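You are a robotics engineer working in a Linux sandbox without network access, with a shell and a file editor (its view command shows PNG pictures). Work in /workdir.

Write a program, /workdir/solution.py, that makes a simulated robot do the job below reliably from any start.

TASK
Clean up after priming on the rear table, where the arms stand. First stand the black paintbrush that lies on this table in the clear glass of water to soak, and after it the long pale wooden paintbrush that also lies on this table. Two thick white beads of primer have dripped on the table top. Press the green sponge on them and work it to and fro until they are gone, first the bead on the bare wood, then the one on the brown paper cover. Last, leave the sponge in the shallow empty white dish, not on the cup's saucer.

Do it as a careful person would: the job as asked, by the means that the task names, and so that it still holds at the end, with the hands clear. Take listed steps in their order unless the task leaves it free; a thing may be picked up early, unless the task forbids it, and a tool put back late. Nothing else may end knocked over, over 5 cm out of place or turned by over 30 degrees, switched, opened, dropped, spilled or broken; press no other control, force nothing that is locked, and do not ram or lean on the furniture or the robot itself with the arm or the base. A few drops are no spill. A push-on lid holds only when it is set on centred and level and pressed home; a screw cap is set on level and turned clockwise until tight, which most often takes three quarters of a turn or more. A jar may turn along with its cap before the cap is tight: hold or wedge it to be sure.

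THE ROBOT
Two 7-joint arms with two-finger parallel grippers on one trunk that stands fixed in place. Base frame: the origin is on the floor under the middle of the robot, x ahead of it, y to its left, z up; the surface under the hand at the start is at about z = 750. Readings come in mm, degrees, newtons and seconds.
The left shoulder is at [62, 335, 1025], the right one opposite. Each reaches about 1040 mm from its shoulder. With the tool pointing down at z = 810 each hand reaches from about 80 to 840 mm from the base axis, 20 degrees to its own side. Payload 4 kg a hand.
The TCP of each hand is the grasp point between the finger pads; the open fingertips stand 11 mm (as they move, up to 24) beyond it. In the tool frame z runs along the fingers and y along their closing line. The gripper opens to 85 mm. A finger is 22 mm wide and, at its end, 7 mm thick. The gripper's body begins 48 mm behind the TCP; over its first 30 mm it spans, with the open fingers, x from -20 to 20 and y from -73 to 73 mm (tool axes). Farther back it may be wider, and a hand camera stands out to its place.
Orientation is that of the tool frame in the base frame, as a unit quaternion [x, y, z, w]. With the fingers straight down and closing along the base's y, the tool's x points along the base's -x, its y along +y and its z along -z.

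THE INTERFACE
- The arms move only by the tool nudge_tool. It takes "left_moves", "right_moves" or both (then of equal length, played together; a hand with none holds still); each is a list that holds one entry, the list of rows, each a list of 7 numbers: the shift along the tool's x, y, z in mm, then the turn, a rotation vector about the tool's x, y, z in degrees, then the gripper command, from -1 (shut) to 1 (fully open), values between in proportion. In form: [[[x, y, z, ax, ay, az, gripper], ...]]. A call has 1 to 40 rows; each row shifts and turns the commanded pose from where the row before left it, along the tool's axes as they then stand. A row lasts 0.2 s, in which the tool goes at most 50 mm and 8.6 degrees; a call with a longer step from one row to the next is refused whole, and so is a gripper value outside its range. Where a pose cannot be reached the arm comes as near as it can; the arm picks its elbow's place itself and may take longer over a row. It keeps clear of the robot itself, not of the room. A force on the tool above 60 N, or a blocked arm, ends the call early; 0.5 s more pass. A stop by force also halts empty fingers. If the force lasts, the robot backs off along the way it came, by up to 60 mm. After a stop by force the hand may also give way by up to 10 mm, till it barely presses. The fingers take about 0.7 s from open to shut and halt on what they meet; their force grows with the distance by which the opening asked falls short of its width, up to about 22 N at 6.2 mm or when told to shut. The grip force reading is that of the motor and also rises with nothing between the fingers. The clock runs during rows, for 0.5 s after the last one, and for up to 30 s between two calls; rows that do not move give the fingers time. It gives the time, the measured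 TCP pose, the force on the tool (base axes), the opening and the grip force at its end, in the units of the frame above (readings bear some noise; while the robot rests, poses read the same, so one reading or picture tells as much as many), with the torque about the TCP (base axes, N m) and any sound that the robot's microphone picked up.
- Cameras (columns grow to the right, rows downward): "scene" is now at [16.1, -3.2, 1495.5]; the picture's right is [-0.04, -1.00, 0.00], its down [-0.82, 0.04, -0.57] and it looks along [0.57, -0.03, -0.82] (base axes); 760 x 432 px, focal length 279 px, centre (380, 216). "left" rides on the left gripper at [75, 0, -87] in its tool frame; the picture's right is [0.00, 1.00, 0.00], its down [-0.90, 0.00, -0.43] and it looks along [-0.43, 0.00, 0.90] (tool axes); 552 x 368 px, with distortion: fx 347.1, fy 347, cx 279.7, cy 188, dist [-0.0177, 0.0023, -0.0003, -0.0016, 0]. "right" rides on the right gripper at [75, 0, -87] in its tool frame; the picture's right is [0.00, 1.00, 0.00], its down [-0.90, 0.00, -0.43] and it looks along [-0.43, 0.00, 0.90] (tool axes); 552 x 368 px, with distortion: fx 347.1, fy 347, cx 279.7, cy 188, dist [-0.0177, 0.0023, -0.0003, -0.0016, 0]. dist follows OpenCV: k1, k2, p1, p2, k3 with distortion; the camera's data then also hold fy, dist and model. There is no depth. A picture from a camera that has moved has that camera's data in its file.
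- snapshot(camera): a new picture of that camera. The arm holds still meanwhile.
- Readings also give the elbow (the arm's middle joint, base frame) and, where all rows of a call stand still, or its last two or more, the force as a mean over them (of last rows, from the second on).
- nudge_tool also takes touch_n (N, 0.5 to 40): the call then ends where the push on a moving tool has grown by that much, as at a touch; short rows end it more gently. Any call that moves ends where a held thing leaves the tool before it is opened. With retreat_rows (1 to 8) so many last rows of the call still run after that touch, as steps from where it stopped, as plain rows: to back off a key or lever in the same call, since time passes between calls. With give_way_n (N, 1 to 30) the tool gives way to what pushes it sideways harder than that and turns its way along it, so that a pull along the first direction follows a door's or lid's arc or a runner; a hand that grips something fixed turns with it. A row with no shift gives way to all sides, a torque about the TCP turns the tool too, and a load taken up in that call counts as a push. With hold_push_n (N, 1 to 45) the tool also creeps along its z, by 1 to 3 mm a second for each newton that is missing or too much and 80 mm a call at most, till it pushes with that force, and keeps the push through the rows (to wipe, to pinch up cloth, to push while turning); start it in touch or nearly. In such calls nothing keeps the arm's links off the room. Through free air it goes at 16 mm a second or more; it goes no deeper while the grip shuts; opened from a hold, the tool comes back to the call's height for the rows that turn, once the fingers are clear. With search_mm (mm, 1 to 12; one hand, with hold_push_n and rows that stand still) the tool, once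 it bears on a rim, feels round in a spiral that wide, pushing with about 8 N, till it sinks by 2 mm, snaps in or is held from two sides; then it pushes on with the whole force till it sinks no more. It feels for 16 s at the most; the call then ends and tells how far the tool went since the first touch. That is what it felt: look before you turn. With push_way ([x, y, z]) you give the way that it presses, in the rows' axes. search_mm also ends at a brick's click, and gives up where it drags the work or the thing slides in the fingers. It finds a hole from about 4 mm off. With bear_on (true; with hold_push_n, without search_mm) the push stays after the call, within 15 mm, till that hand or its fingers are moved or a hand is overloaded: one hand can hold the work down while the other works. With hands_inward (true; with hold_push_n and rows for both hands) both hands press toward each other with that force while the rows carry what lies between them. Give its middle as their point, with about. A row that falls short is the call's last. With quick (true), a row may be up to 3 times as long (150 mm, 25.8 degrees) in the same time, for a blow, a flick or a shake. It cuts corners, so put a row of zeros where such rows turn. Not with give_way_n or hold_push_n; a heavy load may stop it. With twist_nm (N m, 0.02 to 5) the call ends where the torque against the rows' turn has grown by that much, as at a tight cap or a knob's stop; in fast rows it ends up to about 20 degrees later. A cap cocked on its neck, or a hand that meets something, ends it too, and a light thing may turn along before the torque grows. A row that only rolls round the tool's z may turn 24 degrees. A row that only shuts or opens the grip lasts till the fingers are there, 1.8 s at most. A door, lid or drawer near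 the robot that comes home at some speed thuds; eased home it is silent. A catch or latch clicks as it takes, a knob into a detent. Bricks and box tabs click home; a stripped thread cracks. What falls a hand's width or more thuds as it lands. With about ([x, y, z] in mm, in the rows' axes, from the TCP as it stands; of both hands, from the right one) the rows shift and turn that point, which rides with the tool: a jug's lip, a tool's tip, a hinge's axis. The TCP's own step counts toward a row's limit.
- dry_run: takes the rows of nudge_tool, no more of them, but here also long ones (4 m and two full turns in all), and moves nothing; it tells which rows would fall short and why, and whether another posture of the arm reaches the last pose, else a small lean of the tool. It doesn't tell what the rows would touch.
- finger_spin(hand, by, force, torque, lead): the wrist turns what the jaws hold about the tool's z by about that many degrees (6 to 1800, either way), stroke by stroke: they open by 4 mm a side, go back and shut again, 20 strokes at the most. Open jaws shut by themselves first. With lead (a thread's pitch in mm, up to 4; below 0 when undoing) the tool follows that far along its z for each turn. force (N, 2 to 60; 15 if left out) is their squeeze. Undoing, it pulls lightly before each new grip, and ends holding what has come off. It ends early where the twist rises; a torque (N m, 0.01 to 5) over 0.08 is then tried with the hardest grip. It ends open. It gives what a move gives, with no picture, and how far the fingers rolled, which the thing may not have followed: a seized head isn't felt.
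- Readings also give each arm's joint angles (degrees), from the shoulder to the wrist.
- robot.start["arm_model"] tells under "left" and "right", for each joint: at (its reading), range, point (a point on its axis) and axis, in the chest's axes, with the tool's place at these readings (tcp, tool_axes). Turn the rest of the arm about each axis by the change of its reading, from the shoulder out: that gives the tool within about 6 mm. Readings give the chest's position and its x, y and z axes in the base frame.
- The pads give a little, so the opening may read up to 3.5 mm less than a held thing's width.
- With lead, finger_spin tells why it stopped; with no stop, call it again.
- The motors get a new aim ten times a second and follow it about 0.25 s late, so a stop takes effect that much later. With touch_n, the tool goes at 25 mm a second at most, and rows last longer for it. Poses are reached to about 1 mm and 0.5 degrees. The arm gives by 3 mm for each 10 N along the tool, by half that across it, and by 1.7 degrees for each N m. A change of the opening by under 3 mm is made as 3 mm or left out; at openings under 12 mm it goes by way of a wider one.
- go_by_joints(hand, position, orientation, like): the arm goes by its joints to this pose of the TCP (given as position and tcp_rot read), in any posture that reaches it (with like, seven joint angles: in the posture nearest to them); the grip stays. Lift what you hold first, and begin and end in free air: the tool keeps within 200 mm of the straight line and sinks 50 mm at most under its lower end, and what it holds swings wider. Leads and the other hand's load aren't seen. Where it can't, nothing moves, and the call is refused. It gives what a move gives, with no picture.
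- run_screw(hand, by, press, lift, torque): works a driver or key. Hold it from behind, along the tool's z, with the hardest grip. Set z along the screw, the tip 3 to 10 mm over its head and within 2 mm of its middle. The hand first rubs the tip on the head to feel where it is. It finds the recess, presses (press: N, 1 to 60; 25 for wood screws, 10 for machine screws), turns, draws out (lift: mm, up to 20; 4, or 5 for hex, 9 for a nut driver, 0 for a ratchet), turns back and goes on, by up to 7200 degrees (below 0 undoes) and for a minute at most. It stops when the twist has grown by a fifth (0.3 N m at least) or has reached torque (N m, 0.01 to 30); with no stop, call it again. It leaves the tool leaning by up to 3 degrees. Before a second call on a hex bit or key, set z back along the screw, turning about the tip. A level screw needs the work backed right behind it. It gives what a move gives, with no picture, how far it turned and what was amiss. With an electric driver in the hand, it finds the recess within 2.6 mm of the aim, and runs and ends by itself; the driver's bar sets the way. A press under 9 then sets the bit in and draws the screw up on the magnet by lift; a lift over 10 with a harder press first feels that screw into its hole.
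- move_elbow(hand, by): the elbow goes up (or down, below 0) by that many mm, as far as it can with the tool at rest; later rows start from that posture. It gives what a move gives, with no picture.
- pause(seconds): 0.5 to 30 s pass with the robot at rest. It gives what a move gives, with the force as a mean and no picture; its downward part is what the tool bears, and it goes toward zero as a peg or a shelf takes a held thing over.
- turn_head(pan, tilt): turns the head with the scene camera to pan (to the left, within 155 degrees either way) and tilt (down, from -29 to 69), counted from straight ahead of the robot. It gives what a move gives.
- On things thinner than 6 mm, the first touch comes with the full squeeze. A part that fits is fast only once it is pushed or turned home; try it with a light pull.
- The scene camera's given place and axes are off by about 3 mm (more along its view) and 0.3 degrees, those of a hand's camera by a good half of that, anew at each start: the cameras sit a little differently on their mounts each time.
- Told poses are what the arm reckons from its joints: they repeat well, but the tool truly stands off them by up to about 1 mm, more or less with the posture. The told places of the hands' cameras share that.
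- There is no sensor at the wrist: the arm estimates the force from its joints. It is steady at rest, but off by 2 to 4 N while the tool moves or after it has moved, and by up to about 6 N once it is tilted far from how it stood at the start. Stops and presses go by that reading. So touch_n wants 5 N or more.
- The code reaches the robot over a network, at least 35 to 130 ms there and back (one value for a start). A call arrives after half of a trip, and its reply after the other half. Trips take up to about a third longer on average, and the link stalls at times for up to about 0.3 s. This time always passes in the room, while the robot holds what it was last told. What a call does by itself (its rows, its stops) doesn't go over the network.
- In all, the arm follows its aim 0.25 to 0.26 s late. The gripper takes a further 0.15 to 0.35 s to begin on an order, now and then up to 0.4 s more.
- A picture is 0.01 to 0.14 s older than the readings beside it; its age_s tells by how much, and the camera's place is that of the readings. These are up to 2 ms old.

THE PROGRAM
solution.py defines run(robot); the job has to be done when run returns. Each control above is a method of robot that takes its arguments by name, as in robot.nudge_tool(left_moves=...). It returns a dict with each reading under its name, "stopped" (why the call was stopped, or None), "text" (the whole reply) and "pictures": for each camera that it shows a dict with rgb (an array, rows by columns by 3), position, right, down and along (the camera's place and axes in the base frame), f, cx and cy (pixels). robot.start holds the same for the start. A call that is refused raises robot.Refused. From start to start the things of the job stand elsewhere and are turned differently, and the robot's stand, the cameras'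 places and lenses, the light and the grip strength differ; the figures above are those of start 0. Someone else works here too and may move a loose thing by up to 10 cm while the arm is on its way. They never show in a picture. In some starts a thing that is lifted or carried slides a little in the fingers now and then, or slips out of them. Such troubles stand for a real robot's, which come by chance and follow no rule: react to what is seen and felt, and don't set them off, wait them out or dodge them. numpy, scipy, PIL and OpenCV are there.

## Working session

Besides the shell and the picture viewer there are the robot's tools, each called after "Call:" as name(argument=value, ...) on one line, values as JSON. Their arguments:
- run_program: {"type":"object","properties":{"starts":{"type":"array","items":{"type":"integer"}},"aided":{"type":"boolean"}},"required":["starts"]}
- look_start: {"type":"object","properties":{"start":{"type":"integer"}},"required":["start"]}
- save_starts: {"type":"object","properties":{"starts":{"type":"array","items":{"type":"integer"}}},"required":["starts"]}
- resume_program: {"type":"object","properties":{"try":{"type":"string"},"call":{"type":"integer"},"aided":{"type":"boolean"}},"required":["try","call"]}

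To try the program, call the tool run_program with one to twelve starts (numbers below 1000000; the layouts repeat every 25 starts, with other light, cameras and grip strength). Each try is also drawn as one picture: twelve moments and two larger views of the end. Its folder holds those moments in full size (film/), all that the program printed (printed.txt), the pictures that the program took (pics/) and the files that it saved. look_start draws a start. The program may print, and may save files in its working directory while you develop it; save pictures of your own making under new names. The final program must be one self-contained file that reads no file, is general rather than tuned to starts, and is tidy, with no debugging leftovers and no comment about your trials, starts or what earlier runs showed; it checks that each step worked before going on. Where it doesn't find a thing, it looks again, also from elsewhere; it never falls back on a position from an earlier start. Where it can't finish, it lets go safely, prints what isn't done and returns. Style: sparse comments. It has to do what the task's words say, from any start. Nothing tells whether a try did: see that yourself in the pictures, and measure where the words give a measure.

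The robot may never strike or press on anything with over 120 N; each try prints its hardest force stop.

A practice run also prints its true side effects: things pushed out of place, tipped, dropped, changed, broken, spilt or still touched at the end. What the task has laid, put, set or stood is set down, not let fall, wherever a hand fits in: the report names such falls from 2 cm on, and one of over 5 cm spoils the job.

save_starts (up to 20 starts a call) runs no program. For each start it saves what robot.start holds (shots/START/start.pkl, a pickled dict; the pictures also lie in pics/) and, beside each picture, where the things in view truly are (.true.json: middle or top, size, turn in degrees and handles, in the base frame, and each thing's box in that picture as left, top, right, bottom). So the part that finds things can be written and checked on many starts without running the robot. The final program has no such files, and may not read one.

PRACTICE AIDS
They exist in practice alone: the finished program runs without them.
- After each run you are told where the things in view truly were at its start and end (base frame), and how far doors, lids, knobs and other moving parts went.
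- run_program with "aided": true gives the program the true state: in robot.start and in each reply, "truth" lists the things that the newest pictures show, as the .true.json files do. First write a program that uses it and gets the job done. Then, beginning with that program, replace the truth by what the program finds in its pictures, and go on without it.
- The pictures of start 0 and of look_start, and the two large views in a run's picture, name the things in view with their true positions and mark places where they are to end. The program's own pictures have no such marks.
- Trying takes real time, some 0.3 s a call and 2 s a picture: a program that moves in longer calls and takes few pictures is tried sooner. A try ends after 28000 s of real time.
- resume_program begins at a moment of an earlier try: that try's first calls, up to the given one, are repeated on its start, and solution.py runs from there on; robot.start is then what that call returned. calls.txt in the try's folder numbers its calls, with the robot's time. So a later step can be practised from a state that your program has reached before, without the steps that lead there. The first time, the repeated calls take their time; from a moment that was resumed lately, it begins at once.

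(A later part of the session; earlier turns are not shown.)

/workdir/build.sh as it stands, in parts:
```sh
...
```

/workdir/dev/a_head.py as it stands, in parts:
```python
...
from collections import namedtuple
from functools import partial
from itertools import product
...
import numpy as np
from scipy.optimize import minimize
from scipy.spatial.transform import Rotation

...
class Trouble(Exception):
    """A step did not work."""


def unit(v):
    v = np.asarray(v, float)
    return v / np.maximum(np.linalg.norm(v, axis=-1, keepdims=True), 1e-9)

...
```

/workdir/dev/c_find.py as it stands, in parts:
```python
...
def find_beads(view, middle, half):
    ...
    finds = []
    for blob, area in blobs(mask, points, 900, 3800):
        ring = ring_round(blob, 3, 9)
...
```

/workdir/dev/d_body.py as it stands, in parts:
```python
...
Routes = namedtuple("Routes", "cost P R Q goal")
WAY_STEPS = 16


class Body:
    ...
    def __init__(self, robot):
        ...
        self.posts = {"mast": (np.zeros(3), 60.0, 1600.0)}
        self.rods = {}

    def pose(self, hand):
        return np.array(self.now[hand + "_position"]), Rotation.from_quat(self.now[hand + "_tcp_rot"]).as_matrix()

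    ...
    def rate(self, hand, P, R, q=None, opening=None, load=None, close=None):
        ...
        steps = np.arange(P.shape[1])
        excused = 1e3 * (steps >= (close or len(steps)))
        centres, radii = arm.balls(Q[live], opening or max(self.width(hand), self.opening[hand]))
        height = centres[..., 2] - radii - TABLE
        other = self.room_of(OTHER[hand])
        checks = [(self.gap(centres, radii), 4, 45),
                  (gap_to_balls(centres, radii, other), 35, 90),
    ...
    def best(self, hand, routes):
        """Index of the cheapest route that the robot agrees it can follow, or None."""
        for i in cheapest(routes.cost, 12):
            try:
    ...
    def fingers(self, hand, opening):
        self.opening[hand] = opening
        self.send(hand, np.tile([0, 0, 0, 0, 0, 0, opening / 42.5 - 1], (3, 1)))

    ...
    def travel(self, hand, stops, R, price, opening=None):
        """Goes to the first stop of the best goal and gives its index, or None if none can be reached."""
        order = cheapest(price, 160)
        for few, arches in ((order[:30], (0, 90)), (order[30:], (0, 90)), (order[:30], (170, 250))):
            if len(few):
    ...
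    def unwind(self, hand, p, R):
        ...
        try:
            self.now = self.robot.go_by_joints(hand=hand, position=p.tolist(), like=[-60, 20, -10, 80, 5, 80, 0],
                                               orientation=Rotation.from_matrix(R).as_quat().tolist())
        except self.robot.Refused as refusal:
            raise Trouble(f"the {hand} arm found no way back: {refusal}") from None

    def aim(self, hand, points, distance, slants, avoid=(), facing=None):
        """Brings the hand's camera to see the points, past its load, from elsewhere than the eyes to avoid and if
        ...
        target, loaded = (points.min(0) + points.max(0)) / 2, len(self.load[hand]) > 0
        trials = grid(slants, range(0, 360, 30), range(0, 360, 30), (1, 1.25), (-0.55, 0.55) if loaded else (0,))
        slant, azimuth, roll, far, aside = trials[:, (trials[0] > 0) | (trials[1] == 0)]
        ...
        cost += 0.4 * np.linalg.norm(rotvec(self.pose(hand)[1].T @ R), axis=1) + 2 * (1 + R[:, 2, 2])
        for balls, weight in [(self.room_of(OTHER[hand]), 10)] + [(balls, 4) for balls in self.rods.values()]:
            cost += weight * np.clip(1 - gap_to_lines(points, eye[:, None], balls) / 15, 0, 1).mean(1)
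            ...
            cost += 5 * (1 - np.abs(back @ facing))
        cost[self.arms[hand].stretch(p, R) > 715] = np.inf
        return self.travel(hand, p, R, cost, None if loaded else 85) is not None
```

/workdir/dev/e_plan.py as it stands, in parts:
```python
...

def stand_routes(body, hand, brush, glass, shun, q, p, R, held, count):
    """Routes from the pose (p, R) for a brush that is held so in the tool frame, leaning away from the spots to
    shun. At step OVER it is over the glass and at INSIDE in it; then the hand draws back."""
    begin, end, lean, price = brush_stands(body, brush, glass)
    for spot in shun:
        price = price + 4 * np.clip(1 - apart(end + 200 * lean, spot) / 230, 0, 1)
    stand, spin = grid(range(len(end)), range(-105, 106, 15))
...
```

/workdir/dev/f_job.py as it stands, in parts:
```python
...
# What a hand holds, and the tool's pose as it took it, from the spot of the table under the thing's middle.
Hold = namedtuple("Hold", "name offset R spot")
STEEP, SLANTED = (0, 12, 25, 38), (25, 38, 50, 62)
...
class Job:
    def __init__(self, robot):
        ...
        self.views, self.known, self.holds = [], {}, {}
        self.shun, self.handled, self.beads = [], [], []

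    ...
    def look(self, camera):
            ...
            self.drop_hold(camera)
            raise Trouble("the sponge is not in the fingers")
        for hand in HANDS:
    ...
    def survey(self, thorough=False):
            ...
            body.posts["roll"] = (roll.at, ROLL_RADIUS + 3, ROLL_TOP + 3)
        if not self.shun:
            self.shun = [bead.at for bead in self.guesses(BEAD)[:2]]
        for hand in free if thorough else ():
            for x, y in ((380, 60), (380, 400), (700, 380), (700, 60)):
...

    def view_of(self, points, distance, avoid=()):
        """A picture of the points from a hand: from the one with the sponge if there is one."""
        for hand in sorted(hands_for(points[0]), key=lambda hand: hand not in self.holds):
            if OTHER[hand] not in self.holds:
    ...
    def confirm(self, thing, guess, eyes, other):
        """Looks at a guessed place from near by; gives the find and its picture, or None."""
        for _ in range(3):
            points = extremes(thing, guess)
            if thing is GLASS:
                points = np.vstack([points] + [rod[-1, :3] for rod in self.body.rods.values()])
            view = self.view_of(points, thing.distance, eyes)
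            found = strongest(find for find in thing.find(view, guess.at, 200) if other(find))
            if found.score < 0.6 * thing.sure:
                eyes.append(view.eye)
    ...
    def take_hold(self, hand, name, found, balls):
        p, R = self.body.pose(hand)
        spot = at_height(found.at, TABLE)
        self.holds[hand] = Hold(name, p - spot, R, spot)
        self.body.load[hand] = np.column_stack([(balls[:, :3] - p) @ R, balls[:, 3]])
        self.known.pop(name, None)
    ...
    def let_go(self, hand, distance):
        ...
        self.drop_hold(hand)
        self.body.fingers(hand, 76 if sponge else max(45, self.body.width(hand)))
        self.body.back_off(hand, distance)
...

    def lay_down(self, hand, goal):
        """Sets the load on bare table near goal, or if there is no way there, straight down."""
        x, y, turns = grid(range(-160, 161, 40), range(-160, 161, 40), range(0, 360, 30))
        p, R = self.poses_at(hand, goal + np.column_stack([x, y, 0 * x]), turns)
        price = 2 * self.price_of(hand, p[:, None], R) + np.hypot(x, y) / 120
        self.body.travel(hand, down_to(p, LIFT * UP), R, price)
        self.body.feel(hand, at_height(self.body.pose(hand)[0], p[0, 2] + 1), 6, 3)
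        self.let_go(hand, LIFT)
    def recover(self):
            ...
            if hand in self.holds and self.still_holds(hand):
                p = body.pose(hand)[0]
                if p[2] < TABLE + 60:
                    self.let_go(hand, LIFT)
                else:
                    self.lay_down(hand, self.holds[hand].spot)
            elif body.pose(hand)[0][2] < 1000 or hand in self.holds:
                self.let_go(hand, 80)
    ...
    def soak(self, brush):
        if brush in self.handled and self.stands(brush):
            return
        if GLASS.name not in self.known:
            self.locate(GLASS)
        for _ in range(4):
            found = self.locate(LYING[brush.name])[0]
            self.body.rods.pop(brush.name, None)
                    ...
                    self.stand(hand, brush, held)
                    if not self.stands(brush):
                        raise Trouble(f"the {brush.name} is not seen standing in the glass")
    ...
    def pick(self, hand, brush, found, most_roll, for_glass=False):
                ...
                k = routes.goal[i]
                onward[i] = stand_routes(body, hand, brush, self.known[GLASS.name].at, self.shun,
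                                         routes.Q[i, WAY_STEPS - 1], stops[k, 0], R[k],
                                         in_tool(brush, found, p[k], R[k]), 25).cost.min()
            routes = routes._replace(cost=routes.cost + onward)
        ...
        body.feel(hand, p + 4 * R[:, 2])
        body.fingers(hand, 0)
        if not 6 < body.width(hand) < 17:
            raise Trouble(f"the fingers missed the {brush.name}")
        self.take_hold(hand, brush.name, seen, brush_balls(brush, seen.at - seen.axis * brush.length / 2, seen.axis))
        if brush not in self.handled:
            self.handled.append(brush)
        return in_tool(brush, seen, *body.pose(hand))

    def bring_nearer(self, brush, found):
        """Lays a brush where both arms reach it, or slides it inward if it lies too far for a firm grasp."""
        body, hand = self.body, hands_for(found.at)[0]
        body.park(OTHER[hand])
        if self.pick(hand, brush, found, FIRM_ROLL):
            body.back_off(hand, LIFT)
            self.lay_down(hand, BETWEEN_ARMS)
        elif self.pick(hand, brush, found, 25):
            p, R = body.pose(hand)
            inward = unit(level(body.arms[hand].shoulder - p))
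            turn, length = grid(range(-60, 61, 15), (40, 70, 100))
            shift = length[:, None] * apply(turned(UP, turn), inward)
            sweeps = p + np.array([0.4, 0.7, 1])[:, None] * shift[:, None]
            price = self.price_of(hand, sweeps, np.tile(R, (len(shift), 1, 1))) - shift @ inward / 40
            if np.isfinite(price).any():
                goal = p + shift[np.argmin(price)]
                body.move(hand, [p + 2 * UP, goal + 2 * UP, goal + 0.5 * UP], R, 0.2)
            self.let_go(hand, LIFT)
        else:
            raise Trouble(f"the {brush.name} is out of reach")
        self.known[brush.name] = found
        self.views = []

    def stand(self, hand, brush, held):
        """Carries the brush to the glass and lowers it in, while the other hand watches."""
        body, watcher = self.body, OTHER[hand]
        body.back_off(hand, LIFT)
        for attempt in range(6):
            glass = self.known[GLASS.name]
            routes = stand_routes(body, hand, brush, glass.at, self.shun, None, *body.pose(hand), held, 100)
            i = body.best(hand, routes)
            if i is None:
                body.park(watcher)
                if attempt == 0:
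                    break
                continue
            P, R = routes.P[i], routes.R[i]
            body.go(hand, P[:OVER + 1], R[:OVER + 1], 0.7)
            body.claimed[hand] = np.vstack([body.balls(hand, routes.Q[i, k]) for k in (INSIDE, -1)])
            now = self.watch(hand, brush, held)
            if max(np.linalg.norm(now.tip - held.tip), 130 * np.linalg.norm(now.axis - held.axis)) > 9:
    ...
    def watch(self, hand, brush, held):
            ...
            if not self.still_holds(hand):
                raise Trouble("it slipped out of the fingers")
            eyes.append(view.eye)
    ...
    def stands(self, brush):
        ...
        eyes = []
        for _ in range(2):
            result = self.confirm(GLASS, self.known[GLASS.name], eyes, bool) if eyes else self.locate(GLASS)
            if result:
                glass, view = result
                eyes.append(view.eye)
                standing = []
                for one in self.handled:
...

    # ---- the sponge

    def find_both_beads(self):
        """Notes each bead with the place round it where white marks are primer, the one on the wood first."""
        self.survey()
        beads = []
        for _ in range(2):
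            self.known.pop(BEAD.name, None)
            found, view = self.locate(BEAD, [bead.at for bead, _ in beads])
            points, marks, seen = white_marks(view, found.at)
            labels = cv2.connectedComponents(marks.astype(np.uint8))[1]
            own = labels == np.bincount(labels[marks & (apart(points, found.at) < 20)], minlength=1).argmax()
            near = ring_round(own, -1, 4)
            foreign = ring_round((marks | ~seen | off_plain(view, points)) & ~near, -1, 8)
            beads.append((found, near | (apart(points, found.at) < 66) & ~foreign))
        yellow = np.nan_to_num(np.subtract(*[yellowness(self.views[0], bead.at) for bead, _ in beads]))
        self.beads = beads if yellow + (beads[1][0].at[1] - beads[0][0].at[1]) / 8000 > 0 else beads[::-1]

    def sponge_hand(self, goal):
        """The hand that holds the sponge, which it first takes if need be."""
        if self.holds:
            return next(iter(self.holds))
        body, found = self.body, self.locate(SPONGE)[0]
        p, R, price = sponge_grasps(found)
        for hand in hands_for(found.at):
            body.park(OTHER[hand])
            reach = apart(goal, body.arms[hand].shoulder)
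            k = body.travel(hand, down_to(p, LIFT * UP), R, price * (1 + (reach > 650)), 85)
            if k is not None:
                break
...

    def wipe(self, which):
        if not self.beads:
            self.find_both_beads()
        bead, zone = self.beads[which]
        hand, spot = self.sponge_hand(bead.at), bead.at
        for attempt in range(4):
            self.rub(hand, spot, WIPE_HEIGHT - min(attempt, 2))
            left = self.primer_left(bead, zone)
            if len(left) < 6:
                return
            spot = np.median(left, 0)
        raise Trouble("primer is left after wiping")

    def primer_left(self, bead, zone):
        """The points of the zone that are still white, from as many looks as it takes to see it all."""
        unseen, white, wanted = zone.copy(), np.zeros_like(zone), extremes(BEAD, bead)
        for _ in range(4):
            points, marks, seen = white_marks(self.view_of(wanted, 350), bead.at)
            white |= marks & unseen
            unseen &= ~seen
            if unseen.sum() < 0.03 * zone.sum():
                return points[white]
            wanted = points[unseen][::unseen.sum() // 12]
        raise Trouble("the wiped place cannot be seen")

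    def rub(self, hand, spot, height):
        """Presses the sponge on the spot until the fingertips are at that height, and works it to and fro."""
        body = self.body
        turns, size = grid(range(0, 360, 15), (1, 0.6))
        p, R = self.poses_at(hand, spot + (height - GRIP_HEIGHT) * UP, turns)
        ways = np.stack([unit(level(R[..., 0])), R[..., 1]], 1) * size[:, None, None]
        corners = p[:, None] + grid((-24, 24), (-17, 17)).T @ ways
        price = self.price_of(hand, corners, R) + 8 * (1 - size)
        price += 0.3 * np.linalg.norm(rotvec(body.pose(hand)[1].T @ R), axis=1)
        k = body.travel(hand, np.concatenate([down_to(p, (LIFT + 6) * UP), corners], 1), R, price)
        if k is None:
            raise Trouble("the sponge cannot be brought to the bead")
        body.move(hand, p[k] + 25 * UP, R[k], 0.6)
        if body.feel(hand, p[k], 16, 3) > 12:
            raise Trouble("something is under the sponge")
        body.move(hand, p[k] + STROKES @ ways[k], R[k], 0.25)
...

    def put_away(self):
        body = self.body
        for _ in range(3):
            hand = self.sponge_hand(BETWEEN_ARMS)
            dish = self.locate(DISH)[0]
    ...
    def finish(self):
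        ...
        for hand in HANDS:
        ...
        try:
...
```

View /workdir/view/a.png

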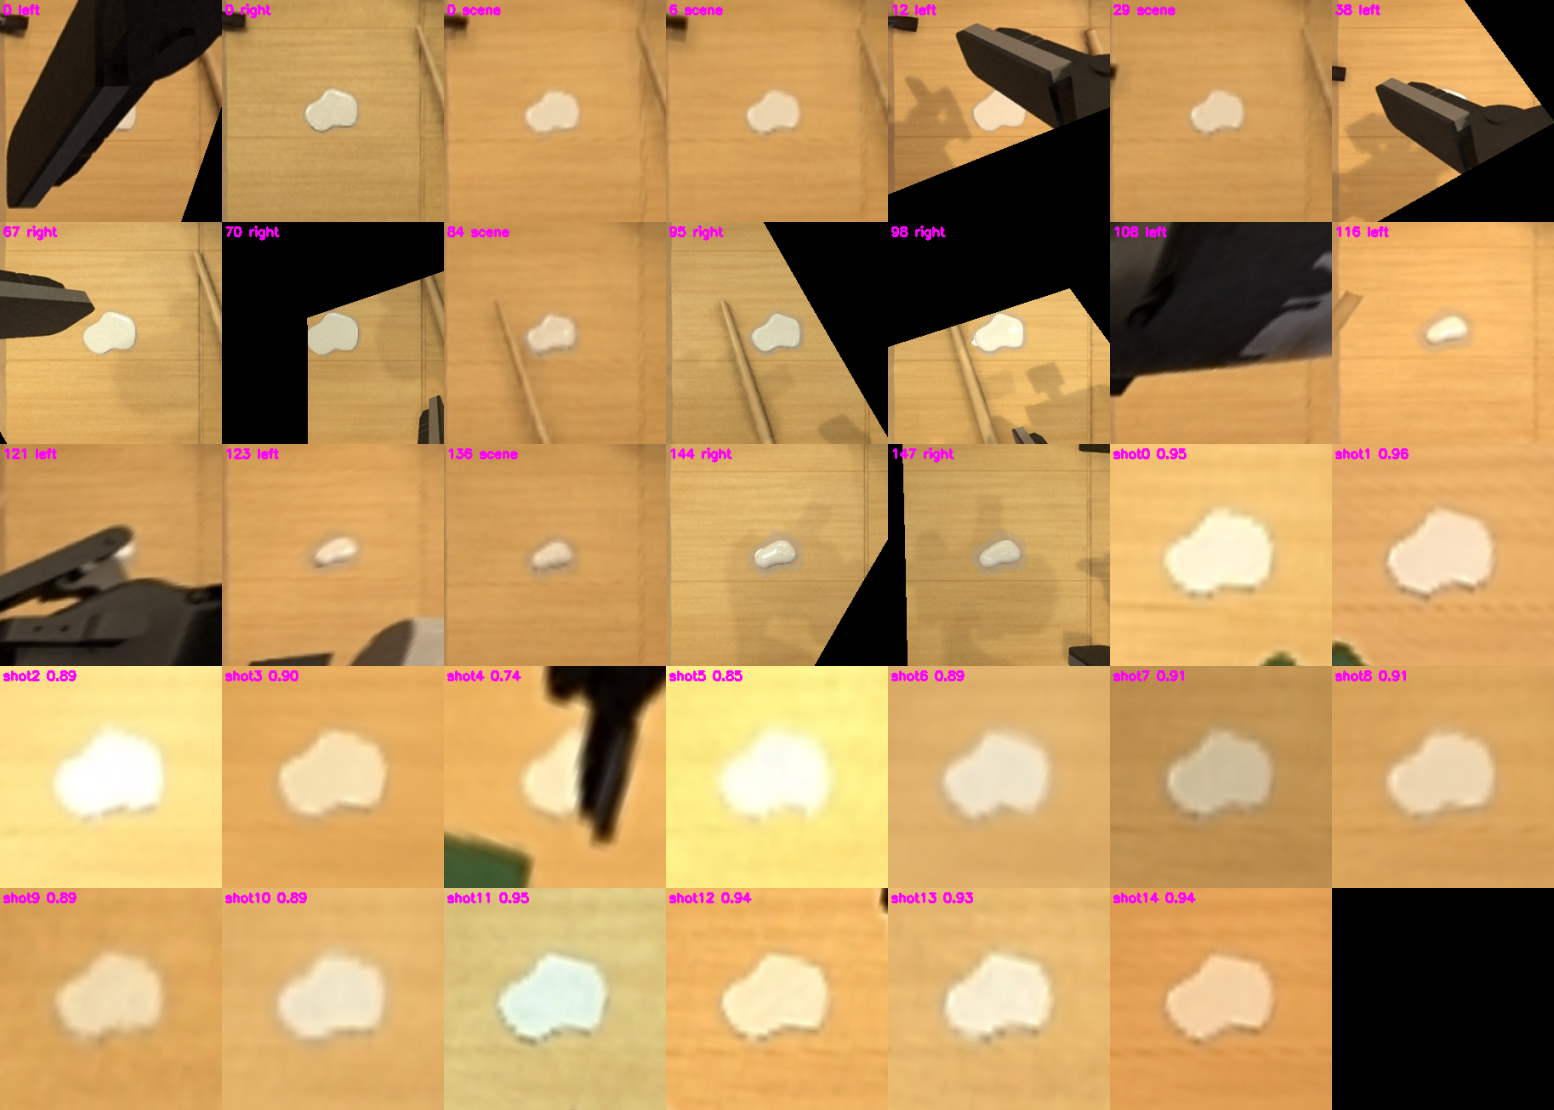

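```bash
cd /workdir && python - <<'EOF'
from sub import sub
sub('c_find.py','''    for blob, area in blobs(mask, points, 900, 3800):''','''    for blob, area in blobs(mask, points, 700, 3800):''')
# --- body
sub('d_body.py','''        self.rods = {}

''','''        self.rods = {}
        self.dice, self.whim = np.random.default_rng(0), 0.0

''')
sub('d_body.py','''(steps >= (close or len(steps)))''','''(steps >= (len(steps) if close is None else close))''')
sub('d_body.py','''        """Index of the cheapest route that the robot agrees it can follow, or None."""
        for i in cheapest(routes.cost, 12):''','''        """Index of a cheap route that the robot agrees it can follow, or None; whim varies the choice on a retry."""
        for i in cheapest(routes.cost + self.whim * self.dice.random(len(routes.cost)), 12):''')
sub('d_body.py','''        self.opening[hand] = opening
        self.send(hand, np.tile([0, 0, 0, 0, 0, 0, opening / 42.5 - 1], (3, 1)))''','''        self.opening[hand] = min(opening, 85)
        self.send(hand, np.tile([0, 0, 0, 0, 0, 0, self.opening[hand] / 42.5 - 1], (3, 1)))''')
sub('d_body.py','''        order = cheapest(price, 160)
        for few, arches in ((order[:30], (0, 90)), (order[30:], (0, 90)), (order[:30], (170, 250))):''','''        order = cheapest(price + self.whim * self.dice.random(len(price)), 400)
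        low, high = (0, 90), (170, 250)
        for few, arches in ((order[:30], low), (order[30:160], low), (order[:30], high), (order[160:], low)):''')
sub('d_body.py','''        try:
            self.now = self.robot.go_by_joints(hand=hand, position=p.tolist(), like=[-60, 20, -10, 80, 5, 80, 0],
                                               orientation=Rotation.from_matrix(R).as_quat().tolist())
        except self.robot.Refused as refusal:
            raise Trouble(f"the {hand} arm found no way back: {refusal}") from None
''','''        for goal, posture in product((p, p + [130, -200 * SIDE[hand], 60]), ({"like": ORDINARY}, {})):
            try:
                self.now = self.robot.go_by_joints(hand=hand, position=goal.tolist(),
                                                   orientation=Rotation.from_matrix(R).as_quat().tolist(), **posture)
                return
            except self.robot.Refused:
                continue
        raise Trouble(f"the {hand} arm found no way back")
''')
sub('d_body.py','''WAY_STEPS = 16
''','''WAY_STEPS = 16
ORDINARY = [-50, 15, 0, 75, 0, 90, 0]
''')
sub('d_body.py','''        cost[self.arms[hand].stretch(p, R) > 715] = np.inf
''','''        palm = hand_balls(85)
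        centres = p[:, None] + palm[:, :3] @ flip(R)
        room = np.minimum(self.gap(centres, palm[:, 3]), gap_to_balls(centres, palm[:, 3], other) - 35)
        cost += 3 * np.clip(1 - room / 50, 0, 1) ** 2
        cost[(self.arms[hand].stretch(p, R) > 715) | (room < 5)] = np.inf
''')
sub('d_body.py','''        for balls, weight in [(self.room_of(OTHER[hand]), 10)] +''','''        other = self.room_of(OTHER[hand])
        for balls, weight in [(other, 10)] +''')
sub('d_body.py','''range(0, 360, 30), (1, 1.25), (-0.55''','''range(0, 360, 30), (1, 1.25, 1.5), (-0.55''')
# --- job
sub('f_job.py','''Hold = namedtuple("Hold", "name offset R spot")''','''Hold = namedtuple("Hold", "name offset R")
Bead = namedtuple("Bead", "find zone")''')
sub('f_job.py','''        self.shun, self.handled, self.beads = [], [], []''','''        self.handled, self.beads = [], []''')
sub('f_job.py','''        if not self.shun:
            self.shun = [bead.at for bead in self.guesses(BEAD)[:2]]
''','')
sub('f_job.py','''    def view_of(self, points, distance, avoid=()):
        """A picture of the points from a hand: from the one with the sponge if there is one."""
''','''    def view_at(self, thing, find, avoid=()):
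        tops = [rod[-1, :3] for rod in self.body.rods.values() if thing is GLASS]
        return self.view_of(np.vstack([extremes(thing, find)] + tops), thing.distance, avoid)

    def view_of(self, points, distance, avoid=()):
        """A picture of the points from a hand: from the one with the sponge if there is one."""
''')
sub('f_job.py','''            points = extremes(thing, guess)
            if thing is GLASS:
                points = np.vstack([points] + [rod[-1, :3] for rod in self.body.rods.values()])
            view = self.view_of(points, thing.distance, eyes)
''','''            view = self.view_at(thing, guess, eyes)
''')
sub('f_job.py','''        spot = at_height(found.at, TABLE)
        self.holds[hand] = Hold(name, p - spot, R, spot)
''','''        self.holds[hand] = Hold(name, p - at_height(found.at, TABLE), R)
''')
sub('f_job.py','''    def lay_down(self, hand, goal):
        """Sets the load on bare table near goal, or if there is no way there, straight down."""
        x, y, turns = grid(range(-160, 161, 40), range(-160, 161, 40), range(0, 360, 30))
        p, R = self.poses_at(hand, goal + np.column_stack([x, y, 0 * x]), turns)
        price = 2 * self.price_of(hand, p[:, None], R) + np.hypot(x, y) / 120
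        self.body.travel(hand, down_to(p, LIFT * UP), R, price)
        self.body.feel''','''    def lay_down(self, hand):
        """Sets the load on bare table where both arms reach it."""
        x, y, turns = grid(range(-160, 161, 40), range(-160, 161, 40), range(0, 360, 30))
        p, R = self.poses_at(hand, BETWEEN_ARMS + np.column_stack([x, y, 0 * x]), turns)
        price = 2 * self.price_of(hand, p[:, None], R) + np.hypot(x, y) / 120
        if self.body.travel(hand, down_to(p, LIFT * UP), R, price) is None:
            raise Trouble(f"no place was found to lay the {self.holds[hand].name} down")
        self.body.feel''')
sub('f_job.py','''                p = body.pose(hand)[0]
                if p[2] < TABLE + 60:
                    self.let_go(hand, LIFT)
                else:
                    self.lay_down(hand, self.holds[hand].spot)
''','''                p, R = body.pose(hand)
                load = body.load[hand]
                if (p[2] + load[:, :3] @ R[2] - load[:, 3]).mean() < TABLE + 15:
                    self.let_go(hand, LIFT)
                else:
                    body.follow(hand, (p + max(TABLE + 150 - p[2], 20) * UP)[None], R[None], 0.4)
                    self.lay_down(hand)
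''')
sub('f_job.py','''        if brush in self.handled and self.stands(brush):
            return
        if GLASS.name not in self.known:
            self.locate(GLASS)
        for _ in range(4):
''','''        if brush in self.handled and brush in self.standing():
            return
        for _ in range(4):
            if GLASS.name not in self.known:
                self.locate(GLASS)
''')
sub('f_job.py','''                    if not self.stands(brush):''','''                    if brush not in self.standing():''')
sub('f_job.py','''stand_routes(body, hand, brush, self.known[GLASS.name].at, self.shun,
                                         routes.Q[i, WAY_STEPS - 1], stops[k, 0], R[k],
                                         in_tool(brush, found, p[k], R[k]), 25).cost.min()''','''stand_routes(body, hand, brush, self.known[GLASS.name].at, self.beads,
                                         routes.Q[i, WAY_STEPS - 1], stops[k, 0], R[k],
                                         in_tool(brush, found, p[k], R[k]), 25).cost.min()''')
sub('f_job.py','''        body.fingers(hand, 0)
        if not 6 < body.width(hand) < 17:
            raise Trouble(f"the fingers missed the {brush.name}")
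''','''        body.fingers(hand, 0)
        if body.width(hand) > 15:
            body.fingers(hand, 0)
        if not 6 < body.width(hand) < 17:
            raise Trouble(f"the fingers missed the {brush.name}: they read {body.width(hand)} mm")
''')
s=open('dev/f_job.py').read()
a=s.index("    def bring_nearer(");b=s.index("    # ---- the sponge")
s=s[:a]+'''    def bring_nearer(self, brush, found):
        """Lays a brush where both arms reach it, or slides it inward if it lies too far for a firm grasp."""
        body, hand = self.body, hands_for(found.at)[0]
        body.park(OTHER[hand])
        if self.pick(hand, brush, found, FIRM_ROLL):
            body.back_off(hand, LIFT)
            self.lay_down(hand)
        elif self.pick(hand, brush, found, 25):
            self.slide_inward(hand)
        else:
            raise Trouble(f"the {brush.name} is out of reach")
        self.survey()

    def slide_inward(self, hand):
        body = self.body
        p, R = body.pose(hand)
        inward = unit(level(body.arms[hand].shoulder - p))
        turn, length = grid(range(-75, 76, 15), (25, 45, 65, 90))
        shift = length[:, None] * apply(turned(UP, turn), inward)
        slides = p + 2 * UP + np.linspace(0, 1, 6)[:, None] * shift[:, None]
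        P = np.concatenate([slides, down_to(slides[:, -1], -LIFT * R[:, 2])[:, ::-1]], 1)
        R = np.tile(R, P.shape[:2] + (1, 1))
        price = self.price_of(hand, slides[:, 2:], R[:, 0]) - shift @ inward / 25
        price += body.rate(hand, P, R, opening=32, load=NO_BALLS, close=0)[0]
        if np.isfinite(price).any():
            with suppress(Slip):
                body.move(hand, slides[np.argmin(price)], None, 0.2)
        self.let_go(hand, LIFT)

    def stand(self, hand, brush, held):
        """Carries the brush to the glass and lowers it in, while the other hand watches."""
        body, watcher = self.body, OTHER[hand]
        body.back_off(hand, LIFT)
        for attempt in range(6):
            glass = self.known[GLASS.name]
            routes = stand_routes(body, hand, brush, glass.at, self.beads, None, *body.pose(hand), held, 100)
            i = body.best(hand, routes)
            now = None
            if i is not None:
                P, R = routes.P[i], routes.R[i]
                body.go(hand, P[:OVER + 1], R[:OVER + 1], 0.7)
                body.claimed[hand] = np.vstack([body.balls(hand, routes.Q[i, k]) for k in (INSIDE, -1)])
                now = self.watch(hand, brush, held)
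            if now is None:
                body.whim += 1
                body.park(watcher)
                continue
            if max(np.linalg.norm(now.tip - held.tip), 130 * np.linalg.norm(now.axis - held.axis)) > 9:
                held, body.load[hand] = now, brush_balls(brush, now.tip, now.axis)
                continue
            if apart(glass.at, self.known[GLASS.name].at) > 7:
                continue
            goal = P[INSIDE] + level(self.known[GLASS.name].at - glass.at) / 2
            left = body.feel(hand, goal, 5 + attempt / 2, 4)
            if 12 < left < 60:
                left = body.feel(hand, goal, 5, 3)
            seen = strongest(find_glasses(self.look(watcher), glass.at, 150))
            if left < 30 and (seen.score < GLASS.sure or apart(seen.at, glass.at) < 20):
                p, R = body.pose(hand)
                body.rods[brush.name] = brush_balls(brush, p + R @ held.tip, R @ held.axis)
                self.let_go(hand, 65)
                for one in (watcher, hand):
                    body.park(one)
                return
            body.move(hand, P[OVER], None, 0.4)
            body.whim += 1
        del self.known[GLASS.name]
        raise Trouble(f"the {brush.name} found no way into the glass")

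    def watch(self, hand, brush, held):
        """Finds the glass anew under a held brush; gives how the brush now lies in the tool frame, or None."""
        body, watcher, eyes = self.body, OTHER[hand], []
        for _ in range(3):
            p, R = body.pose(hand)
            tip, axis, glass = p + R @ held.tip, R @ held.axis, self.known[GLASS.name]
            points = np.vstack([extremes(GLASS, glass)[1:], tip + np.outer([0, 0.3, 0.95, 1.05], axis) * brush.length])
            if not body.aim(watcher, points, 400, SLANTED, eyes, facing=R[:, 1]):
                break
            view = self.look(watcher)
            if not self.still_holds(hand):
                raise Slip(f"the {brush.name} slipped out of the fingers")
            eyes.append(view.eye)
            seen = strongest(find_glasses(view, glass.at, 150))
            if seen.score >= 0.4:
                self.note(GLASS, seen)
                for rod in body.rods.values():
                    view.hide_balls(rod, 2)
                fit = fit_held(view, brush, tip, axis, p + 18 * R[:, 2], R[:, 1])
                if fit.score >= 0.4:
                    return Fit(fit.score, R.T @ (fit.tip - p), R.T @ fit.axis)
        return None

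    def standing(self):
        """The brushes that are seen standing in the glass, from two sides."""
        glass, view = self.locate(GLASS)
        views, brushes = [view, self.view_at(GLASS, glass, [view.eye])], []
        for brush in self.handled:
            fit = fit_standing(views, brush, glass.at)
            if fit.score > (0.5 if brush.dark else 0.3):
                brushes.append(brush)
                self.body.rods[brush.name] = brush_balls(brush, fit.tip, fit.axis)
                for view in views:
                    view.hide_balls(self.body.rods[brush.name], 1.5)
        return brushes

'''+s[b:]
a=s.index("    def find_both_beads(");b=s.index("    def sponge_hand(")
s=s[:a]+'''    def find_both_beads(self):
        """Notes each bead with the zone round it where white marks are primer, the one on the wood first."""
        beads = []
        for _ in range(2):
            self.known.pop(BEAD.name, None)
            found, view = self.locate(BEAD, [bead.find.at for bead in beads])
            points, marks, seen = white_marks(view, found.at)
            labels = cv2.connectedComponents(marks.astype(np.uint8))[1]
            own = labels == np.bincount(labels[marks & (apart(points, found.at) < 20)], minlength=1).argmax()
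            foreign = ring_round((marks | ~seen | off_plain(view, points)) & ~ring_round(own, -1, 10), -1, 8)
            beads.append(Bead(found, ring_round(own, -1, 4) | (apart(points, found.at) < 66) & ~foreign))
        first, second = (bead.find.at for bead in beads)
        yellow = np.nan_to_num(yellowness(self.views[0], first) - yellowness(self.views[0], second))
        self.beads = beads if yellow + (second[1] - first[1]) / 8000 > 0 else beads[::-1]

'''+s[b:]
a=s.index("    def wipe(");b=s.index("    def put_away(")
s=s[:a]+'''    def wipe(self, which):
        bead = self.beads[which]
        hand, spot = self.sponge_hand(), bead.find.at
        for attempt in range(6):
            self.rub(hand, spot, bead.find.at, WIPE_HEIGHT - min(attempt, 2))
            area, spot = self.primer_left(bead)
            # After three rubs, a speck that stays is taken for a mark of the table.
            if area < (3 if attempt < 2 else 20):
                return
        raise Trouble("primer is left after wiping")

    def primer_left(self, bead):
        """The area of the zone that is still white, and the middle of its largest patch."""
        unseen, white, wanted = bead.zone.copy(), np.zeros_like(bead.zone), extremes(BEAD, bead.find)
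        for _ in range(4):
            points, marks, seen = white_marks(self.view_of(wanted, 370), bead.find.at)
            white |= marks & unseen
            unseen &= ~seen
            if unseen.sum() < 0.04 * bead.zone.sum():
                labels = cv2.connectedComponents(white.astype(np.uint8))[1]
                largest = labels == np.bincount(labels[white], minlength=1).argmax()
                return white.sum() * apart(points[0, 0], points[0, 1]) ** 2, points[largest].mean(0)
            wanted = points[unseen][::unseen.sum() // 12]
        raise Trouble("the wiped place cannot be seen")

    def rub(self, hand, spot, middle, height):
        """Presses the sponge on the spot until the fingertips are at that height, and works it to and fro; where
        things are in the way, it keeps nearer to the bead's middle."""
        body = self.body
        turns, size, inward = grid(range(0, 360, 15), (1, 0.6), (0, 18) if apart(spot, middle) > 18 else (0,))
        p, R = self.poses_at(hand, spot + inward[:, None] * unit(middle - spot) + (height - GRIP_HEIGHT) * UP, turns)
        ways = np.stack([unit(level(R[..., 0])), R[..., 1]], 1) * size[:, None, None]
        corners = p[:, None] + grid((-24, 24), (-17, 17)).T @ ways
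        price = self.price_of(hand, corners, R) + 8 * (1 - size) + inward / 40
        price += 0.3 * np.linalg.norm(rotvec(body.pose(hand)[1].T @ R), axis=1)
        k = body.travel(hand, np.concatenate([down_to(p, (LIFT + 6) * UP), corners], 1), R, price)
        if k is None:
            raise Trouble("the sponge cannot be brought to the bead")
        body.move(hand, p[k] + 25 * UP, R[k], 0.6)
        if body.feel(hand, p[k], 16, 3) > 12:
            raise Trouble("something is under the sponge")
        body.move(hand, p[k] + STROKES @ ways[k], R[k], 0.25)
        body.move(hand, p[k] + (LIFT + 6) * UP, R[k], 0.5)

'''+s[b:]
open('dev/f_job.py','w').write(s)
sub('f_job.py','''    def sponge_hand(self, goal):
        """The hand that holds the sponge, which it first takes if need be."""
        if self.holds:
            return next(iter(self.holds))
        body, found = self.body, self.locate(SPONGE)[0]
        p, R, price = sponge_grasps(found)
        for hand in hands_for(found.at):
            body.park(OTHER[hand])
            reach = apart(goal, body.arms[hand].shoulder)
            k = body.travel(hand, down_to(p, LIFT * UP), R, price * (1 + (reach > 650)), 85)
''','''    def sponge_hand(self):
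        """The hand that holds the sponge; if need be it is first taken, for choice by the hand on the dish's side."""
        if self.holds:
            return next(iter(self.holds))
        self.survey()
        dish = self.known.get(DISH.name) or strongest(self.guesses(DISH))
        body, found = self.body, self.locate(SPONGE)[0]
        p, R, price = sponge_grasps(found)
        for hand in hands_for(dish.at if dish.score else found.at):
            body.park(OTHER[hand])
            k = body.travel(hand, down_to(p, LIFT * UP), R, price, 85)
''')
sub('f_job.py','self.sponge_hand(BETWEEN_ARMS)','self.sponge_hand()')
sub('f_job.py','''        if not all(self.stands(brush) for brush in (BLACK, PALE)):
            raise Trouble("a brush is no longer seen standing in the glass")
''','''        standing = self.standing()
        for brush in (BLACK, PALE):
            if brush not in standing:
                self.soak(brush)
''')
sub('f_job.py','''    for _ in range(5):
        try:
            if not job.views:''','''    for failures in range(6):
        job.body.whim = min(failures, 3)
        try:
            if not job.views:''')
sub('f_job.py','''        for _ in range(2):
            try:
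                job.recover()
                break
            except Trouble as trouble:
''','''        for _ in range(3):
            try:
                job.recover()
                break
            except Trouble as trouble:
                job.body.whim += 1
''')
sub('f_job.py','''    steps = [("stand the black brush''','''    steps = [("find the two beads", job.find_both_beads),
             ("stand the black brush''')
sub('f_job.py','''            raise Trouble("the sponge is not in the fingers")''','''            raise Slip("the sponge is not in the fingers")''')
sub('f_job.py','''76 if sponge else max(45, self.body.width(hand)))''','''max(76 if sponge else 45 if self.body.pose(hand)[0][2] > TABLE + 60 else 32,
                                    self.body.width(hand)))''')
sub('d_body.py','''raise Trouble("it slipped out of the fingers")''','''raise Slip("what was held slipped out of the fingers")''')
sub('a_head.py','''    """A step did not work."""
''','''    """A step did not work."""


class Slip(Trouble):
    """What a hand held has left it."""
''')
sub('a_head.py','''from functools''','''from contextlib import suppress
from functools''')
sub('a_head.py','''from scipy.optimize import minimize
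''','')
sub('e_plan.py','''def stand_routes(body, hand, brush, glass, shun, q, p, R, held, count):
    """Routes from the pose (p, R) for a brush that is held so in the tool frame, leaning away from the spots to
    shun. At step OVER it is over the glass and at INSIDE in it; then the hand draws back."""''','''def stand_routes(body, hand, brush, glass, beads, q, p, R, held, count):
    """Routes from the pose (p, R) for a brush that is held so in the tool frame, leaning away from the beads.
    At step OVER it is over the glass and at INSIDE in it; then the hand draws back."""''')
sub('e_plan.py','''    for spot in shun:
        price = price + 4 * np.clip(1 - apart(end + 200 * lean, spot) / 230, 0, 1)''','''    for bead in beads:
        price = price + 4 * np.clip(1 - apart(end + 200 * lean, bead.find.at) / 230, 0, 1)''')
EOF
grep -n "minimize" dev/*.py; grep -n "def let_go" -A8 dev/f_job.py
```

```text
131:    def let_go(self, hand, distance):
132-        sponge = hand in self.holds and self.holds[hand].name == SPONGE.name
133-        self.drop_hold(hand)
134-        self.body.fingers(hand, max(76 if sponge else 45 if self.body.pose(hand)[0][2] > TABLE + 60 else 32,
135-                                    self.body.width(hand)))
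136-        self.body.back_off(hand, distance)
137-
138-    def poses_at(self, hand, spots, turns):
139-        """Tool poses that hold the load over spots of the table as it lay, turned about the vertical."""
```

```bash
cd /workdir && python - <<'EOF'
from sub import sub
sub('f_job.py','''    def let_go(self, hand, distance):
        sponge = hand in self.holds and self.holds[hand].name == SPONGE.name
        self.drop_hold(hand)
        self.body.fingers(hand, max(76 if sponge else 45 if self.body.pose(hand)[0][2] > TABLE + 60 else 32,
                                    self.body.width(hand)))
        self.body.back_off(hand, distance)
''','''    def let_go(self, hand, distance=LIFT, opening=32):
        sponge = hand in self.holds and self.holds[hand].name == SPONGE.name
        self.drop_hold(hand)
        self.body.fingers(hand, max(76 if sponge else opening, self.body.width(hand)))
        self.body.back_off(hand, distance)
''')
sub('f_job.py','''                p, R = body.pose(hand)
                load = body.load[hand]
                if (p[2] + load[:, :3] @ R[2] - load[:, 3]).mean() < TABLE + 15:
                    self.let_go(hand, LIFT)
                else:
                    body.follow(hand, (p + max(TABLE + 150 - p[2], 20) * UP)[None], R[None], 0.4)
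                    self.lay_down(hand)
''','''                p, R = body.pose(hand)
                bottom = p[2] + body.load[hand][:, :3] @ R[2] - body.load[hand][:, 3]
                if bottom.mean() < TABLE + 15:
                    self.let_go(hand)
                else:
                    body.follow(hand, (p + max(GLASS_RIM + 15 - bottom.min(), 5) * UP)[None], R[None], 0.4)
                    self.lay_down(hand)
''')
s=open('dev/f_job.py').read()
s=s.replace('self.let_go(hand, LIFT)','self.let_go(hand)').replace('self.let_go(hand, 65)','self.let_go(hand, 65, 45)')
open('dev/f_job.py','w').write(s)
s=open('dev/x_log.py').read()
s=s.replace("np.set_printoptions(","""import builtins as _b
_LOG = None
def print(*a, **k):
    global _LOG
    if _LOG is None: _LOG = open('log.txt', 'w')
    _b.print(*a, file=_LOG, flush=True)
    if not str(a[0]).lstrip().startswith(('#', 'rub')) or 'MOVED' in str(a[0]) and 'let_go' not in str(a[-1]): _b.print(*(['#%d' % _L.n] if _L and str(a[0])[0] != ' ' else []), *a, flush=True)
np.set_printoptions(""",1)
s=s.replace(""" shun {s.shun}""","")
s=s.replace("lambda r, view, brush, glass:","lambda r, views, brush, glass:")
s=s.replace("    for b, zone in j.beads:","    for b, zone in j.beads:")
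s=s.replace("not in ('look', 'view_of', 'locate')","not in ('look', 'view_of', 'view_at', 'locate')")
s=s.replace("_wrap(globals(), 'white_marks', _marks)","_wrap(globals(), 'white_marks', _marks)\n_wrap(Body, 'aim', lambda r, s, hand, *a, **k: '' if r else f'{hand} NO POSE')")
open('dev/x_log.py','w').write(s)
EOF
./build.sh dev; python -m pyflakes clean.py; awk 'length>120' clean.py; python - <<'EOF'
from evalh import *
import warnings,time; warnings.simplefilter('ignore')
rng=np.random.default_rng(0)
for name,br in (('watch:pale',PALE),('watch:black',BLACK)):
  M=[m for d in sorted(glob.glob('runs/00[67]*')) for m in load(d) if m['tag'].startswith(name) and 'load' in m and not (m['run']=='007_start8' and m['n'] in (116,121))]
  for m in M:
    v=view(m)
    for r in m['rods'].values(): v.hide_balls(r,2)
    tip,axis,pinch,hinge=nominal(m)
    t=time.time(); f=fit_held(v,br,tip,axis,pinch,hinge); t=time.time()-t
    s=f"{m['run']:12s} {m['n']:3d} {f.score:.2f} {np.linalg.norm(f.tip-tip):4.1f} t {t:.1f}"
    for slide,turn in ((0,12),(-20,-8),(25,0)):
        R=turned(hinge,turn); t2=pinch+R@(tip-pinch+slide*axis); a2=R@axis
        f=fit_held(v,br,t2,a2,pinch,hinge); e=f.tip-tip
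        s+=f" | {f.score:.2f} along {e@axis:4.0f} off {np.linalg.norm(e-(e@axis)*axis):4.0f}"
    print(s)
EOF
```

```text
1519 ../solution.py
006_start0    55 0.69  6.1 t 0.5 | 0.69 along   -1 off    6 | 0.68 along   -1 off    5 | 0.64 along   22 off    4
006_start0    60 0.63  2.7 t 0.5 | 0.65 along   -4 off    2 | 0.64 along   -5 off    3 | 0.63 along   -4 off    2
007_start10  175 0.61  6.8 t 0.5 | 0.61 along    8 off    2 | 0.59 along    5 off    4 | 0.59 along   21 off    1
007_start2    54 0.47  6.6 t 0.5 | 0.53 along   14 off    7 | 0.54 along    5 off    9 | 0.56 along   29 off    4
007_start2    62 0.56 11.1 t 0.5 | 0.56 along    6 off    9 | 0.54 along    6 off    9 | 0.55 along   28 off    3
007_start4   102 0.66  2.4 t 0.5 | 0.66 along    5 off    2 | 0.64 along    3 off    2 | 0.64 along   19 off    0
007_start8   108 0.69  1.6 t 0.5 | 0.69 along   -0 off    2 | 0.67 along   -0 off    2 | 0.64 along   25 off    1
007_start8   111 0.59  2.9 t 0.4 | 0.59 along    0 off    3 | 0.56 along   -5 off    3 | 0.52 along   26 off    3
007_start9    56 0.71  2.1 t 0.5 | 0.71 along   -0 off    2 | 0.64 along  -13 off    3 | 0.63 along   24 off    2
007_start9    59 0.69  4.0 t 0.5 | 0.70 along    3 off    2 | 0.67 along   -2 off    2 | 0.61 along   27 off    1
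007_start9    62 0.57  4.4 t 0.5 | 0.58 along    7 off    2 | 0.57 along    7 off    2 | 0.62 along   21 off    2
007_start9    70 0.60  3.2 t 0.4 | 0.48 along  -32 off    3 | 0.55 along  -14 off    3 | 0.58 along   25 off    2
007_start9    73 0.58  5.5 t 0.5 | 0.58 along    5 off    3 | 0.56 along   -1 off    3 | 0.50 along   22 off    2
007_start9    76 0.47  3.8 t 0.4 | 0.51 along    3 off    3 | 0.14 along  -18 off   21 | 0.53 along   21 off    2
006_start0    25 0.66  1.0 t 0.2 | 0.66 along    0 off    1 | 0.64 along    0 off    1 | 0.59 along   21 off    1
007_start10  143 0.58  3.0 t 0.2 | 0.58 along    3 off    0 | 0.56 along    3 off    0 | 0.58 along   23 off    1
007_start2    25 0.66  4.0 t 0.2 | 0.66 along   -2 off    4 | 0.65 along   -2 off    4 | 0.58 along   20 off    5
007_start4    70 0.77  1.5 t 0.2 | 0.77 along   -1 off    1 | 0.75 along   -2 off    1 | 0.74 along   -1 off    1
007_start8    51 0.59  4.3 t 0.2 | 0.59 along   -3 off    3 | 0.58 along   -4 off    3 | 0.49 along   22 off    3
007_start9    27 0.50  5.5 t 0.2 | 0.50 along    7 off    1 | 0.48 along    7 off    1 | 0.45 along   23 off    0
python3.13: No module named pyflakes
```

```bash
cd /workdir && python - <<'EOF'
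from sub import sub
sub('f_job.py','''            left = body.feel(hand, goal, 5 + attempt / 2, 4)
            if 12 < left < 60:
                left = body.feel(hand, goal, 5, 3)
''','''            left = body.feel(hand, goal, 5, 4)
            if left > 12:
                body.move(hand, goal + (left + 6) * unit(P[OVER] - goal), None, 0.3)
                left = body.feel(hand, goal, 6, 3)
''')
EOF
./build.sh dev
```

```text
1520 ../solution.py
```

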